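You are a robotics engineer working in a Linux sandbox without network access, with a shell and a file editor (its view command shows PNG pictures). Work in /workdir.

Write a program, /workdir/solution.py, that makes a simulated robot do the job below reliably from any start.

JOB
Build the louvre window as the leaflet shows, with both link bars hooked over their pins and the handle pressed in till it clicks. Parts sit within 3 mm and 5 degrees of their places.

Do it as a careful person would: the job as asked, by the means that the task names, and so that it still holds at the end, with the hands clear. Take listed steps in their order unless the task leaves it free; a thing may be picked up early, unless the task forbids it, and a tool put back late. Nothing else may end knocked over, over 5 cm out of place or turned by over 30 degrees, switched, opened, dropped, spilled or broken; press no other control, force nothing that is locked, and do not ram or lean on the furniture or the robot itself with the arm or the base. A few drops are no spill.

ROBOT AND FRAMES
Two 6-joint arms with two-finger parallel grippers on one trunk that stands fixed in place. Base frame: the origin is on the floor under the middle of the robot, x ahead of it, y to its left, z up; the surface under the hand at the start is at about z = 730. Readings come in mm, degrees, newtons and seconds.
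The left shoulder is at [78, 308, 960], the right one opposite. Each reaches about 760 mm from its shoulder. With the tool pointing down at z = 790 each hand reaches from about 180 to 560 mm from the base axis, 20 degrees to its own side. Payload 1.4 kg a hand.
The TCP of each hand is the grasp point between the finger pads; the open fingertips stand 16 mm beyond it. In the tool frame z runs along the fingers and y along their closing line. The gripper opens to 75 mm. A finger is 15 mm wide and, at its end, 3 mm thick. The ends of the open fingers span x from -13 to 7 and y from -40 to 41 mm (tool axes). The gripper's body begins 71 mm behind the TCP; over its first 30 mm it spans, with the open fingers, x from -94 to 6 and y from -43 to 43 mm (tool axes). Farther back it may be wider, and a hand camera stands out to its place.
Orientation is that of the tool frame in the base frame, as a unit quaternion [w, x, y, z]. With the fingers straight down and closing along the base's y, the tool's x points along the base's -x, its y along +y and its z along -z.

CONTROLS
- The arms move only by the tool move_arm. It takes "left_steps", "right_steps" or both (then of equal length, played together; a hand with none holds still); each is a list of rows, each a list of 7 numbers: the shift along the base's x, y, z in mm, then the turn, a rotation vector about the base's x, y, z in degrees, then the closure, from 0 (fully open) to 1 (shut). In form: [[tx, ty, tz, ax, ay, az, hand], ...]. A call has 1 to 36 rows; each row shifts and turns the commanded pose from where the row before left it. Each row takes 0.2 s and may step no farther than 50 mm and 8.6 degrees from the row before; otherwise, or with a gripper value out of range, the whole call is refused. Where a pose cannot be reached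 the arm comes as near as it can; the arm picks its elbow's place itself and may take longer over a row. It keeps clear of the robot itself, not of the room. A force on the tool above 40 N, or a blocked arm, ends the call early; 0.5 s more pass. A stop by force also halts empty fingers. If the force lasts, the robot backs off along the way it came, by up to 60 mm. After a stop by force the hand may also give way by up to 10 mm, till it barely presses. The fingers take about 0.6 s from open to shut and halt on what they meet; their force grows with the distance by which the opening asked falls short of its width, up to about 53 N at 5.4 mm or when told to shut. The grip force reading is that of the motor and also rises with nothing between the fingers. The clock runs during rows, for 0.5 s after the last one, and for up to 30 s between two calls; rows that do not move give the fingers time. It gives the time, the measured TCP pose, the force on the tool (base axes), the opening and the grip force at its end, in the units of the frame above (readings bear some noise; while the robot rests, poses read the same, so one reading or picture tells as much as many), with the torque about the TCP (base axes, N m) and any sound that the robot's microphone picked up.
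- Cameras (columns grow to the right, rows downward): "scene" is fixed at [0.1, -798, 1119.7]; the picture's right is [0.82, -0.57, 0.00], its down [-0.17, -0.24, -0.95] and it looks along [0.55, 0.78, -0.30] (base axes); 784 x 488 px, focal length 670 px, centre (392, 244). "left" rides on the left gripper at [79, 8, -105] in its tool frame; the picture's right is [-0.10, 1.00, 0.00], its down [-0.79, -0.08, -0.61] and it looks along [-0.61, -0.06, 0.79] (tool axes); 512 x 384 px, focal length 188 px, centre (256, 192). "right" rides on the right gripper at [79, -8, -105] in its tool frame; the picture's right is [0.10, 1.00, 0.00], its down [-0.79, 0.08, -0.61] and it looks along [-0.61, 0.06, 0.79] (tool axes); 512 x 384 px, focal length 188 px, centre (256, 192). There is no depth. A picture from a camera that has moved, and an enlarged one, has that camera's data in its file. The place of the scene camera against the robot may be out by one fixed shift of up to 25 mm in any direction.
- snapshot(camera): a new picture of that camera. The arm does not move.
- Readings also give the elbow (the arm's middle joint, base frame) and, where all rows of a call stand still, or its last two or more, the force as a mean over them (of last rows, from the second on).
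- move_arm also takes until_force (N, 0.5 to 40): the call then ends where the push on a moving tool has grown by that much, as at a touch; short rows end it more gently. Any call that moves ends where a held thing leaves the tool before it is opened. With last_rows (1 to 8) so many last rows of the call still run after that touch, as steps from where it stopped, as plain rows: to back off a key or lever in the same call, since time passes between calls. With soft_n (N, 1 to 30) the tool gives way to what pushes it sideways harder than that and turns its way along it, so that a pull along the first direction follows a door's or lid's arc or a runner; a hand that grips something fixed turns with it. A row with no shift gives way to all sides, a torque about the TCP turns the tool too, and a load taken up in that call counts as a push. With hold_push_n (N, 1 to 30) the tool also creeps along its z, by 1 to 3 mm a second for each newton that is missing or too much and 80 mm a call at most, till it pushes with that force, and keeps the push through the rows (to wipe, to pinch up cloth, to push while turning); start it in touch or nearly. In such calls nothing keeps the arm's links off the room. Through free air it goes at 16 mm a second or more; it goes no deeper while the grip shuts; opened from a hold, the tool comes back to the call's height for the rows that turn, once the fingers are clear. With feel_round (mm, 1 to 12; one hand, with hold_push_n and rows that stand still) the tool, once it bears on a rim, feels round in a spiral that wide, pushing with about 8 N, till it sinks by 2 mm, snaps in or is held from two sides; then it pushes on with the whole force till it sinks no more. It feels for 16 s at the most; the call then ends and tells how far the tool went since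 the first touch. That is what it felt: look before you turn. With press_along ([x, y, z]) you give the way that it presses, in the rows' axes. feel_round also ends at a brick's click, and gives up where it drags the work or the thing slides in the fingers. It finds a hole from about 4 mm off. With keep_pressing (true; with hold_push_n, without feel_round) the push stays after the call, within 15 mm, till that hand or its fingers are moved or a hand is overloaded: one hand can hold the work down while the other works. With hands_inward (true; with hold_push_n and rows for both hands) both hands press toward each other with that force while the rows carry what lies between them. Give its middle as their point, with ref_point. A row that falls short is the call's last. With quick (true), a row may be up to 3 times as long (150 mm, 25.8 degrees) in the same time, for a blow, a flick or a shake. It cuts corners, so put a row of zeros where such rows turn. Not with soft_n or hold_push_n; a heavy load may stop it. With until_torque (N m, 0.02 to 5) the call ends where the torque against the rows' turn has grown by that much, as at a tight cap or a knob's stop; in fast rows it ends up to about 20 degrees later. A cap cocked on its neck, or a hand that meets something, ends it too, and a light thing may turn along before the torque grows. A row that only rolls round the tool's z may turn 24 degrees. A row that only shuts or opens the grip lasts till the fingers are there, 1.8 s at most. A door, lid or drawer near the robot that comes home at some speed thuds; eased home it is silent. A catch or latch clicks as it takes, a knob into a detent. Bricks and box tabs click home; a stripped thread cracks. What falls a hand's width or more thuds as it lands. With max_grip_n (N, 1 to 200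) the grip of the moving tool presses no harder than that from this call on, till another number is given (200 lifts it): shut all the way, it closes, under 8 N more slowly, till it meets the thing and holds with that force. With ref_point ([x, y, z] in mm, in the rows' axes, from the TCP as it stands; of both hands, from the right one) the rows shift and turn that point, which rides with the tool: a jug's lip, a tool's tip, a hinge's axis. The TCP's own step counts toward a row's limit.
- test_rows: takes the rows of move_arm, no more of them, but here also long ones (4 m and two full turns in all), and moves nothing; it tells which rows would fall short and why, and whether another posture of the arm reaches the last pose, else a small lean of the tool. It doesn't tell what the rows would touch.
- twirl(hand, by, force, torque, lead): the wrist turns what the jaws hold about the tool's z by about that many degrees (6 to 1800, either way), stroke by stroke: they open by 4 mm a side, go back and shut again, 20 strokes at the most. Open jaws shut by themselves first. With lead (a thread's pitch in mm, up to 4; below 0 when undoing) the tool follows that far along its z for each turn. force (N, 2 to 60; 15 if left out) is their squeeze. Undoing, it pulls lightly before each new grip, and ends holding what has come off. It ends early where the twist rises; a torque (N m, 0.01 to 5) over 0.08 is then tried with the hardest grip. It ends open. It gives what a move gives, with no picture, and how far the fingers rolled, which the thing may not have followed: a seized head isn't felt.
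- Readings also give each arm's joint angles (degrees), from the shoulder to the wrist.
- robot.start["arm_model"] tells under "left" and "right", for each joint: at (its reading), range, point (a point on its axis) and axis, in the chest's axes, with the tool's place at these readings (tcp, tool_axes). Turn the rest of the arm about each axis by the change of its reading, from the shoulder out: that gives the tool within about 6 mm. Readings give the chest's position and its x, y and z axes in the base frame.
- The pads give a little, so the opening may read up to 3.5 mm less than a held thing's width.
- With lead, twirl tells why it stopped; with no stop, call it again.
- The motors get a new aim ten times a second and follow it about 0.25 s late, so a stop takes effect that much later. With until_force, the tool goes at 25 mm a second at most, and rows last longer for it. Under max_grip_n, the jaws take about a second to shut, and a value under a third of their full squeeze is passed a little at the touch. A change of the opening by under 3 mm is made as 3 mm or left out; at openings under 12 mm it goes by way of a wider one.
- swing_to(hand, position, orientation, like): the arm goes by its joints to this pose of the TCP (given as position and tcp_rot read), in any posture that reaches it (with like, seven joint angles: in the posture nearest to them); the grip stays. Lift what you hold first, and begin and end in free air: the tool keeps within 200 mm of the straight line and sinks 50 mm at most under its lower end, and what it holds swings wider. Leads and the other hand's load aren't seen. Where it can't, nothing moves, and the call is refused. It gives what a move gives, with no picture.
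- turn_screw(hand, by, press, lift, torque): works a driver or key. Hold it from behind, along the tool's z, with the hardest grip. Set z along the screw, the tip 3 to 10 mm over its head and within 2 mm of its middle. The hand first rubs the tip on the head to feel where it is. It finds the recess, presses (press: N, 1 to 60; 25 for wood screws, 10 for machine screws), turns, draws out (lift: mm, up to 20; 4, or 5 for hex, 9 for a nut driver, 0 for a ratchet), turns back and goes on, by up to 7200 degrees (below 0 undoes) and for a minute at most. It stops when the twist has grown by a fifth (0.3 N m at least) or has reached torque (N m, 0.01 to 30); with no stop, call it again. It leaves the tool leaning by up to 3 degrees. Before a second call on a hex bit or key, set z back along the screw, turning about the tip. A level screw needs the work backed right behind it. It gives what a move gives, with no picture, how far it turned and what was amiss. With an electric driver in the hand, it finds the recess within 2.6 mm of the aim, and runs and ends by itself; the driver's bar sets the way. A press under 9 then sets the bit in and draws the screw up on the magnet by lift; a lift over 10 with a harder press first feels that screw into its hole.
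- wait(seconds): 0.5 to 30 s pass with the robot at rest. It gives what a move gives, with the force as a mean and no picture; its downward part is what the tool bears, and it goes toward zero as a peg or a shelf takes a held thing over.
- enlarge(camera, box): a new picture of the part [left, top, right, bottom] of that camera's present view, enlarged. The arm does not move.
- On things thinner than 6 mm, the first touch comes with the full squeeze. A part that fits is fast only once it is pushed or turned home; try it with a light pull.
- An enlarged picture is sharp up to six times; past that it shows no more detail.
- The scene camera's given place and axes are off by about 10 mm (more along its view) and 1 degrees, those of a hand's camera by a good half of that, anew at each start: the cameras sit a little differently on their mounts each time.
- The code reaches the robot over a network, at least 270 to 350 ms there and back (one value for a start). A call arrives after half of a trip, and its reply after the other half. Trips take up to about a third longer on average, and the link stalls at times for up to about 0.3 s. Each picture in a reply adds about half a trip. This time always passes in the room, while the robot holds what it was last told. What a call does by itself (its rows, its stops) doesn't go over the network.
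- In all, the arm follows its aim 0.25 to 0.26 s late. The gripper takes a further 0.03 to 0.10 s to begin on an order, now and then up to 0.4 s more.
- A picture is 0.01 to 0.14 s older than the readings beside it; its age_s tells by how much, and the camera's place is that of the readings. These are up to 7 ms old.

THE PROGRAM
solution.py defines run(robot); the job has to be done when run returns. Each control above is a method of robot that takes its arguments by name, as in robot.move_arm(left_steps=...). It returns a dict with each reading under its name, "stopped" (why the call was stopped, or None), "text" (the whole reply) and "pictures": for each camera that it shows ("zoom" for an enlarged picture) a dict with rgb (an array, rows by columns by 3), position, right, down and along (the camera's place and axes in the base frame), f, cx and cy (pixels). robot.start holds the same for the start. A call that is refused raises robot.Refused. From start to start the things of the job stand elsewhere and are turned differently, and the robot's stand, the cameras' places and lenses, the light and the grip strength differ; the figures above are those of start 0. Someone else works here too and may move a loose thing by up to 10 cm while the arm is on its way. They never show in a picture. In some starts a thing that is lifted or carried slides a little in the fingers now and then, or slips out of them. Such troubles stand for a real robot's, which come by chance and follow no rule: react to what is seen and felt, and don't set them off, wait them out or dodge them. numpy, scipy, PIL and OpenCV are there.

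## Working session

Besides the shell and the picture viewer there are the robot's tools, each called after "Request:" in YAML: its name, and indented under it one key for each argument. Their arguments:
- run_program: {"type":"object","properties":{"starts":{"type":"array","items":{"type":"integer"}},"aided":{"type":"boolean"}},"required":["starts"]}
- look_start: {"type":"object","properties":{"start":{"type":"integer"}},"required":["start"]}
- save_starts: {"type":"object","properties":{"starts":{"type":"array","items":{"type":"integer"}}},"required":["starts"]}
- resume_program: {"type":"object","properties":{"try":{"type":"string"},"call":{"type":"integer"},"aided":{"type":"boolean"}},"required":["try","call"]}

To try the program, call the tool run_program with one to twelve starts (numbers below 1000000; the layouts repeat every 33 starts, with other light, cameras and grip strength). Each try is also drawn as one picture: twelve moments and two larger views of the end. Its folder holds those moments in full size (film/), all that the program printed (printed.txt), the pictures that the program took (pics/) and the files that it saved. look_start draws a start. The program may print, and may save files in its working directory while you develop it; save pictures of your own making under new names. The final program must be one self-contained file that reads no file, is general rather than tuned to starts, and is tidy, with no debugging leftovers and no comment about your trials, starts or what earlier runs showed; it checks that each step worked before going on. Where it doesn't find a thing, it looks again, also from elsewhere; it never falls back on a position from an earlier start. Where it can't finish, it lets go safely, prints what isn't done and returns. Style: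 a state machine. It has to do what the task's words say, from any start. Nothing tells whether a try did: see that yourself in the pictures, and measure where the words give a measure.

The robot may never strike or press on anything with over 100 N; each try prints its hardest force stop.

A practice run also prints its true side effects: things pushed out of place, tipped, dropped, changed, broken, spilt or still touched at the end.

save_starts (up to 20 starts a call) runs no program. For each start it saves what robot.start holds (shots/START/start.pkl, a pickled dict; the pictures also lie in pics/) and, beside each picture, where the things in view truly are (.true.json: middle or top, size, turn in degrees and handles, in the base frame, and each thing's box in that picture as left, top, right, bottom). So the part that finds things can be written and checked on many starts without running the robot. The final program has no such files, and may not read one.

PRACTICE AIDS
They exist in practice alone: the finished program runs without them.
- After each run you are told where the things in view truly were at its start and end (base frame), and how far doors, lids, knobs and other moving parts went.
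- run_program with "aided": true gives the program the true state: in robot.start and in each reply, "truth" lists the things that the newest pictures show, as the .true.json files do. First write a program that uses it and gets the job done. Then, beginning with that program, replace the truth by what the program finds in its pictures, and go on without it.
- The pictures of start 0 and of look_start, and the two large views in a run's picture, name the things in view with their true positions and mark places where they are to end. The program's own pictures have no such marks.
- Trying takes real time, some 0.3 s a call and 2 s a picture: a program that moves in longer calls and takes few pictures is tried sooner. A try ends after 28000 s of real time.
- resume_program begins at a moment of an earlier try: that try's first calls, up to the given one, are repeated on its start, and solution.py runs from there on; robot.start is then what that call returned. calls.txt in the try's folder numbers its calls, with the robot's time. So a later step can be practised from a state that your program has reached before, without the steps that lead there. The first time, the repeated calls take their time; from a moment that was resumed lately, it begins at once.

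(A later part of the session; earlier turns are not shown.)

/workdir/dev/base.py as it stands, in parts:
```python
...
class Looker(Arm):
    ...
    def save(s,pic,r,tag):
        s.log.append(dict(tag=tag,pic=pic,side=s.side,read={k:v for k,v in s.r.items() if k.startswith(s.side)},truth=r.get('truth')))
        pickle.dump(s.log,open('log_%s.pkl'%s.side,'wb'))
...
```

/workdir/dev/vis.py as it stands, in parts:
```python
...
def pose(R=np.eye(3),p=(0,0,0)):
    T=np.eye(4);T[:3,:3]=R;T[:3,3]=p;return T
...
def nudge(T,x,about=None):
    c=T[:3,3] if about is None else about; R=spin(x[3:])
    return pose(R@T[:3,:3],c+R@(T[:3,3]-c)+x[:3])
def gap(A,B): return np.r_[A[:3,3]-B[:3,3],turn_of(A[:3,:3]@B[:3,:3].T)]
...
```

```bash
cd /workdir; sed -n '/^def axes/,/^for s in/p' tmp/f3.py; cat > tmp/f6.py <<'E'
import sys,pickle; sys.path.insert(0,'dev')
from calib import *; from kin import *; from base import q2R
from scipy.optimize import least_squares
np.set_printoptions(suppress=True,linewidth=200,precision=2)
O=pickle.load(open('tmp/camfits2.pkl','rb'))
for s in (9,17,19,22):
  for side in ('right','left'):
    D=[o for o in O if o['start']==s and o['side']==side]
    for a,b in zip(D[:-1],D[1:]): b['s']=np.clip((b['qq']-a['qq'])/1.,-1,1)
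    D=[o for o in D[1:] if o['q'][0]>.7]
    def model(x,o,use):
        dq=x[:6].copy(); dq[1:5]+=x[15:19]*o['tau'][1:5]
        if use&1: dq-=x[19:25]*o['s']
        if use&2: dq+=x[25:31]*(o['qq']-[0,30,90,60,90,0])/100
        if use&4: dq[1:5]+=x[31:35]*np.tanh(o['tau'][1:5]*20)
        p,R,_=fk(side,o['qq']+dq); T=pose(R,p)@o['mount']@nudge(np.eye(4),x[6:12])
        return nudge(T,np.r_[x[12:14],0,0,0,x[14]],o['F'][:3,3])
    for use in (0,1,3,5):
        def res(x): return np.r_[np.ravel([gap(o['T'],model(x,o,use))*[1,1,1,4,4,4] for o in D]),x[:6]*.05,x[6:9]*.1,x[9:12]*.5,x[12:14]*2,x[14]*2,x[15:]*.5]
        f=least_squares(res,np.zeros(35),loss='soft_l1')
        R=np.array([gap(o['T'],model(f.x,o,use)) for o in D])
        print(s,side,use,len(D),'rms',np.sqrt((R**2).mean(0)),{0:f.x[15:19],1:f.x[19:25],3:f.x[25:31],5:f.x[31:35]}[use], f.x[:12] if use==1 else '')
print(np.array([o['tau'] for o in D])[:6])
E
python tmp/f6.py
```

```text
def axes(side,q):
    s=1 if side=='right' else -1; p,R,(sh,el,w1,W)=fk(side,q); A=Rz(s*q[0]); ph=q[1]+q[2]+q[3]
    ax=[np.array([0,0,s*1.]),A[:,1],A[:,1],A[:,1],s*(A@Ry(ph))[:,0],s*R[:,2]]; pt=[base(side),sh,el,w1,W,W]
    ms=[(1.2,(sh+el)/2,1),(1.0,(el+w1)/2,2),(.45,w1*.5+W*.5,3),(.4,W,4),(.7,W+R@[0,0,70],5)]
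    tau=[sum(m*9.81e-3*np.cross(c-pt[j],[0,0,-1])@ax[j] for m,c,k in ms if k>=j) for j in range(6)]
    return np.array(tau)
for s in (9,17,19,22):
9 right 0 14 rms [1.2  0.69 1.06 0.1  0.18 0.17] [0.1  0.   0.89 0.4 ] 
9 right 1 14 rms [1.19 0.69 0.99 0.08 0.19 0.17] [ 0.    0.07  0.03  0.02  0.   -0.07] [-0.19 -1.91  1.45 -0.44  0.38  3.31  0.76  0.41  0.04  0.49  0.24  0.1 ]
9 right 3 14 rms [1.15 0.72 0.98 0.08 0.18 0.15] [ 0.42 -0.23 -0.03  0.   -0.34  0.16] 
9 right 5 14 rms [1.21 0.68 0.97 0.09 0.18 0.17] [-0.02  0.01  0.03 -0.11] 
9 left 0 17 rms [0.31 0.54 0.39 0.09 0.08 0.12] [0.02 0.19 0.33 0.65] 
9 left 1 17 rms [0.33 0.52 0.36 0.09 0.07 0.11] [ 0.02  0.03 -0.01 -0.01  0.05  0.02] [-0.56 -0.36 -0.2  -0.41 -0.91 -0.43 -0.43  4.41 -5.85 -0.1  -0.2  -0.01]
9 left 3 17 rms [0.31 0.49 0.37 0.1  0.07 0.09] [ 0.47  0.17 -0.    0.42 -0.1  -0.15] 
9 left 5 17 rms [0.33 0.53 0.37 0.09 0.06 0.11] [-0.    0.    0.1   0.08] 
17 right 0 18 rms [0.49 0.75 0.48 0.14 0.12 0.14] [ 0.1   0.18  0.66 -0.9 ] 
17 right 1 18 rms [0.47 0.77 0.46 0.14 0.11 0.12] [ 0.06 -0.03 -0.02 -0.   -0.06 -0.01] [ 0.19 -1.47 -0.19 -1.31  0.17  0.77 -0.86  4.43 -4.1   0.18 -0.08 -0.02]
17 right 3 18 rms [0.4  0.74 0.49 0.14 0.1  0.11] [-0.28 -0.33 -0.63 -0.    0.06 -0.  ] 
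17 right 5 18 rms [0.46 0.77 0.45 0.14 0.11 0.12] [-0.01 -0.    0.03 -0.14] 
17 left 0 18 rms [0.93 0.65 0.61 0.1  0.11 0.15] [ 0.04 -0.23  0.4   0.33] 
17 left 1 18 rms [0.83 0.64 0.6  0.09 0.08 0.14] [-0.06  0.1   0.05  0.04 -0.    0.09] [ 1.   -1.13  3.18 -1.81  2.16  1.24 -5.79 -2.7  -5.98  0.32  0.06  0.3 ]
17 left 3 18 rms [0.66 0.4  0.54 0.09 0.08 0.14] [ 1.4  -0.17 -1.01  0.1   0.09  0.01] 
17 left 5 18 rms [0.84 0.63 0.6  0.08 0.08 0.13] [-0.01  0.03  0.04  0.14] 
19 right 0 18 rms [0.48 0.52 0.62 0.06 0.1  0.12] [0.04 0.13 0.38 0.52] 
19 right 1 18 rms [0.41 0.42 0.62 0.06 0.09 0.1 ] [ 0.07  0.08  0.07  0.05 -0.02  0.01] [-0.75 -0.49 -0.63  0.23 -1.26  1.01  3.22 -0.19  5.76  0.28  0.39  0.05]
19 right 3 18 rms [0.38 0.42 0.59 0.06 0.09 0.09] [ 0.38 -0.48 -0.35 -0.65 -0.33 -0.02] 
19 right 5 18 rms [0.4  0.42 0.58 0.06 0.09 0.09] [-0.   -0.01 -0.02  0.23] 
19 left 0 10 rms [0.85 0.93 1.19 0.13 0.15 0.09] [ 0.02 -1.43  1.93  0.43] 
19 left 1 10 rms [0.68 0.97 0.9  0.09 0.11 0.09] [ 0.    0.12 -0.09 -0.17  0.02  0.07] [ 1.51 -2.07 15.92 -6.19  0.49  1.84 -4.82  7.65  4.41 -0.04 -0.54  0.07]
19 left 3 10 rms [0.61 0.9  0.97 0.09 0.09 0.09] [ 0.92 -0.12 -0.53  0.4  -0.23 -0.05] 
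19 left 5 10 rms [0.69 0.97 0.89 0.09 0.12 0.09] [-0.02  0.12  0.17 -0.09] 
22 right 0 14 rms [0.79 0.6  0.87 0.11 0.17 0.14] [ 0.13 -0.2   0.86  0.4 ] 
22 right 1 14 rms [0.79 0.62 0.8  0.1  0.14 0.13] [0.03 0.01 0.01 0.02 0.03 0.09] [-0.09 -2.14  2.15 -1.97 -0.62  1.78 -0.01  2.7  -8.2  -0.02  0.01 -0.15]
22 right 3 14 rms [0.53 0.65 1.04 0.12 0.13 0.1 ] [ 0.43 -0.11 -1.4  -0.14 -0.09 -0.2 ] 
22 right 5 14 rms [0.77 0.62 0.8  0.11 0.14 0.13] [-0.02  0.02  0.03 -0.53] 
22 left 0 7 rms [0.91 0.96 1.1  0.17 0.18 0.09] [ 0.32  0.13  0.75 -0.76] 
22 left 1 7 rms [0.58 1.06 1.02 0.15 0.14 0.12] [-0.05  0.25  0.32 -0.08 -0.02 -0.03] [ 2.34 -4.4   0.66 -4.91  2.34  0.33 -1.17  4.29  6.07 -0.1  -0.12  0.01]
22 left 3 7 rms [0.24 0.24 0.75 0.1  0.08 0.05] [ 0.5  -0.   -2.33 -1.42  0.64 -0.29] 
22 left 5 7 rms [0.53 0.97 0.99 0.19 0.09 0.12] [-0.04  0.01  0.2  -0.22] 
[[ 0.    9.55  5.   -0.03 -0.01 -0.  ]
 [ 0.    7.08  5.29  0.24  0.03  0.  ]
 [ 0.    7.08  5.29  0.24  0.03  0.  ]
 [ 0.    9.36  5.03  0.06 -0.11  0.  ]
 [ 0.    4.34  5.52  0.5   0.13 -0.  ]
 [ 0.    5.82  4.95 -0.05  0.29  0.  ]]
```

```bash
cd /workdir
ls shots/1/pics; python - <<'E'
from PIL import Image
import numpy as np
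ims=[Image.open(f'shots/{k}/pics/000_right.png').crop((0,0,512,250)).resize((307,150),Image.LANCZOS) for k in list(range(33))+[66,67]]
S=Image.new('RGB',(307*5,150*7))
for k,i in enumerate(ims): S.paste(i,((k%5)*307,(k//5)*150))
S.save('tmp/s1.png')
E
```

```text
000_left.json
000_left.png
000_left.true.json
000_right.json
000_right.png
000_right.true.json
000_scene.json
000_scene.png
000_scene.true.json
```

View /workdir/tmp/s1.png

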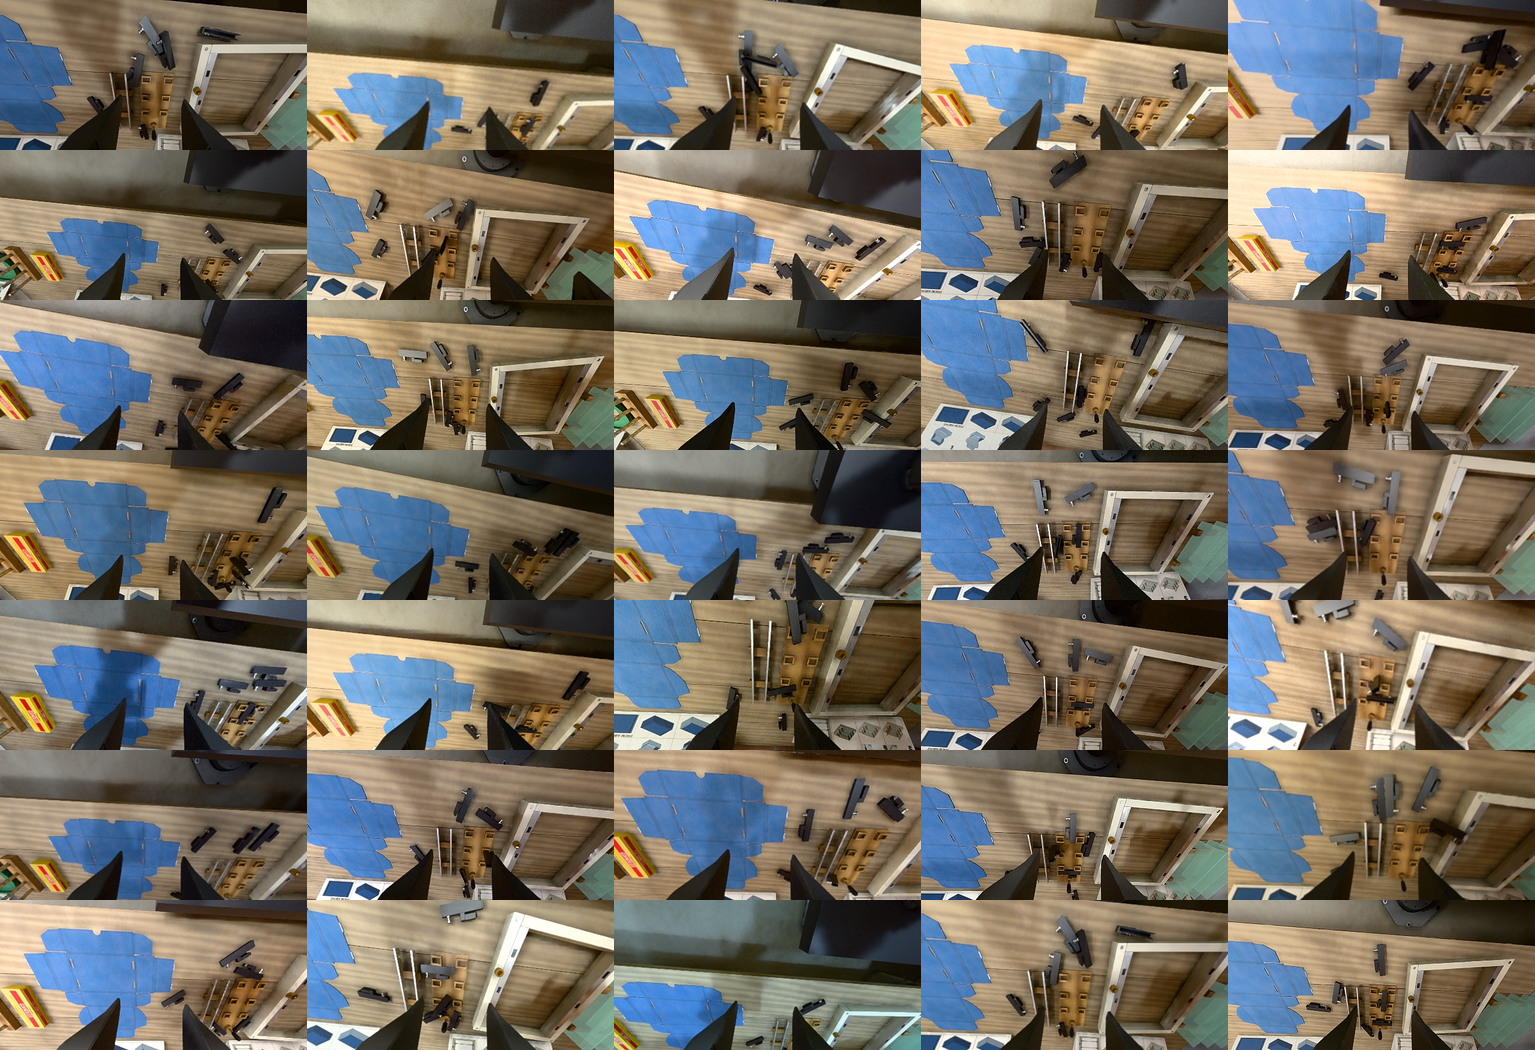

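```bash
cd /workdir; python - <<'E'
import json,glob,collections,pickle,numpy as np
allt=collections.defaultdict(list)
for k in range(33):
    T={}
    for f in glob.glob(f'shots/{k}/pics/*.true.json'):
        d=json.load(open(f)); d=d if isinstance(d,list) else d.get('things',d)
        for t in d: T[t['name']]=t
    if k==0: print(T['louvre leaflet'])
    fr=T['louvre frame']['centre']; s=pickle.load(open(f'shots/{k}/start.pkl','rb'))
    L=T.get('louvre leaflet'); H=T.get('louvre handle')
    print(k,'fr',fr[:2],T['louvre frame']['yaw'],'leaf-fr',L and (np.subtract(L['centre'],fr)[:2].tolist(),L['yaw']),'L',np.round(s['left_position']).tolist(),'R',np.round(s['right_position']).tolist(),'f',[round(s['pictures'][c]['f']) for c in('left','right')])
    if H:
        for n,t in T.items(): allt[n].append((np.subtract(t['centre'],[H['centre'][0]-92,H['centre'][1]+557,0]),t['size']))
for n,v in allt.items():
    if 'mailer' in n and 'leaflet' not in n and 'left outer' not in n: continue
    A=np.array([a for a,b in v]); print(n,len(v),A.min(0),A.max(0),v[0][1])
E
```

```text
Traceback (most recent call last):
  File "<stdin>", line 8, in <module>
KeyError: 'louvre leaflet'
```

```bash
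cd /workdir; python - <<'E'
import json,glob,collections,pickle,numpy as np
allt=collections.defaultdict(list)
for k in range(33):
    T={}
    for f in glob.glob(f'shots/{k}/pics/*.true.json'):
        d=json.load(open(f)); d=d if isinstance(d,list) else d.get('things',d)
        for t in d: T[t['name']]=t
    fr=T['louvre frame']['centre']; s=pickle.load(open(f'shots/{k}/start.pkl','rb'))
    L=T.get('louvre leaflet'); H=T.get('louvre handle')
    print(k,'fr',fr[:2],T['louvre frame']['yaw'],'leaf-fr',L and (np.subtract(L['centre'],fr)[:2].tolist(),L['yaw']),'L',np.round(s['left_position']).astype(int).tolist(),'R',np.round(s['right_position']).astype(int).tolist(),'f',[round(s['pictures'][c]['f']) for c in('left','right')])
    if H:
        for n,t in T.items(): allt[n].append((np.subtract(t['centre'],[H['centre'][0]-92,H['centre'][1]+557,0]),t.get('size')))
for n,v in allt.items():
    if 'mailer' in n and 'leaflet' not in n and 'left outer' not in n: continue
    A=np.array([a for a,b in v]); print(n,len(v),A.min(0),A.max(0),v[0][1])
E
```

```text
0 fr [416.0, 44.0] -86.0 leaf-fr None L [287, 427, 962] R [322, -227, 963] f [188, 188]
1 fr [453.0, 34.0] -83.0 leaf-fr None L [278, 438, 962] R [243, -485, 962] f [188, 188]
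2 fr [434.0, 39.0] -97.0 leaf-fr None L [288, 425, 961] R [317, -235, 963] f [188, 188]
3 fr [418.0, 104.0] -83.0 leaf-fr None L [320, 99, 964] R [260, -463, 990] f [188, 188]
4 fr [350.0, 145.0] -92.0 leaf-fr None L [358, 166, 965] R [281, -439, 962] f [188, 188]
5 fr [464.0, 49.0] -85.0 leaf-fr None L [278, 439, 1014] R [244, -485, 1020] f [188, 188]
6 fr [422.0, 39.0] -87.0 leaf-fr ([291.0, -30.0], -85.0) L [324, 81, 965] R [306, -137, 989] f [188, 188]
7 fr [393.0, 46.0] -98.0 leaf-fr None L [291, 421, 960] R [228, -504, 962] f [188, 188]
8 fr [398.0, -60.0] -88.0 leaf-fr None L [272, 5, 965] R [324, -353, 963] f [188, 188]
9 fr [372.0, 47.0] -86.0 leaf-fr None L [316, 111, 992] R [240, -484, 1018] f [188, 188]
10 fr [360.0, -4.0] -8.0 leaf-fr None L [264, 64, 965] R [226, -503, 963] f [188, 188]
11 fr [430.0, 86.0] -82.0 leaf-fr None L [257, 93, 1019] R [290, -166, 1030] f [188, 188]
12 fr [415.0, 84.0] -91.0 leaf-fr None L [314, 105, 965] R [245, -484, 1011] f [188, 188]
13 fr [315.0, -50.0] -90.0 leaf-fr ([309.0, 84.0], -90.0) L [270, -31, 965] R [281, -391, 1015] f [188, 188]
14 fr [433.0, 38.0] -91.0 leaf-fr None L [288, 423, 962] R [312, -241, 1030] f [188, 188]
15 fr [379.0, 97.0] -89.0 leaf-fr None L [344, 195, 964] R [267, -460, 993] f [188, 188]
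16 fr [447.0, 109.0] 179.0 leaf-fr None L [313, 119, 965] R [265, -458, 963] f [188, 188]
17 fr [341.0, -70.0] -92.0 leaf-fr None L [272, -14, 965] R [175, -531, 984] f [188, 188]
18 fr [419.0, -27.0] -91.0 leaf-fr None L [270, 46, 964] R [315, -278, 1024] f [188, 188]
19 fr [343.0, 47.0] -90.0 leaf-fr ([331.0, 19.0], -92.0) L [320, 97, 963] R [314, -239, 964] f [188, 188]
20 fr [425.0, 123.0] -88.0 leaf-fr None L [352, 180, 964] R [272, -450, 962] f [188, 188]
21 fr [445.0, 92.0] -89.0 leaf-fr None L [269, 453, 1005] R [255, -472, 961] f [188, 188]
22 fr [339.0, 13.0] -87.0 leaf-fr None L [272, 30, 963] R [340, -303, 963] f [188, 188]
23 fr [407.0, 51.0] -94.0 leaf-fr None L [321, 91, 964] R [315, -241, 1022] f [188, 188]
24 fr [387.0, 75.0] -90.0 leaf-fr ([276.0, -24.0], -87.0) L [260, 80, 1007] R [312, -127, 967] f [188, 188]
25 fr [453.0, 150.0] -87.0 leaf-fr None L [298, 153, 1000] R [271, -456, 962] f [188, 188]
26 fr [476.0, 38.0] -92.0 leaf-fr None L [282, 431, 961] R [349, -260, 985] f [188, 188]
27 fr [398.0, 164.0] 93.0 leaf-fr None L [334, 209, 965] R [283, -437, 963] f [188, 188]
28 fr [400.0, 104.0] -92.0 leaf-fr None L [253, 100, 1017] R [291, -162, 997] f [188, 188]
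29 fr [431.0, 45.0] -93.0 leaf-fr None L [264, 73, 999] R [329, -292, 963] f [188, 188]
30 fr [394.0, 140.0] -95.0 leaf-fr None L [347, 192, 964] R [273, -449, 995] f [188, 188]
31 fr [380.0, 1.0] -95.0 leaf-fr ([302.0, -31.0], -90.0) L [267, 54, 965] R [329, -219, 964] f [188, 188]
32 fr [479.0, -64.0] -88.0 leaf-fr None L [296, 402, 962] R [212, -514, 963] f [188, 188]
louvre frame 33 [ -71. -337.  761.] [ -12. -286.  761.] [300.0, 306.0, 62.0]
glass slat 33 [  -3. -111.  786.] [   0. -110.  786.] [211.0, 5.0, 100.0]
slat clip 33 [-205. -779.  738.] [ 213. -486.  781.] [33.0, 16.0, 90.0]
link bar 33 [  -3. -688.  748.] [   0. -687.  748.] [4.0, 216.0, 24.0]
louvre handle 33 [  92. -557.  776.] [  92. -557.  776.] [18.0, 18.0, 79.0]
green plug 5 [-182.  329.  738.] [-182.  329.  738.] [16.0, 16.0, 50.0]
blue mailer left outer wall 12 [-105. -906.  731.] [-105. -906.  731.] None
louvre leaflet 5 [ 251. -349.  863.] [ 270. -216.  863.] [420.0, 193.0, 265.0]
pillow slip 1 [-162. -307. 1458.] [-162. -307. 1458.] None
```

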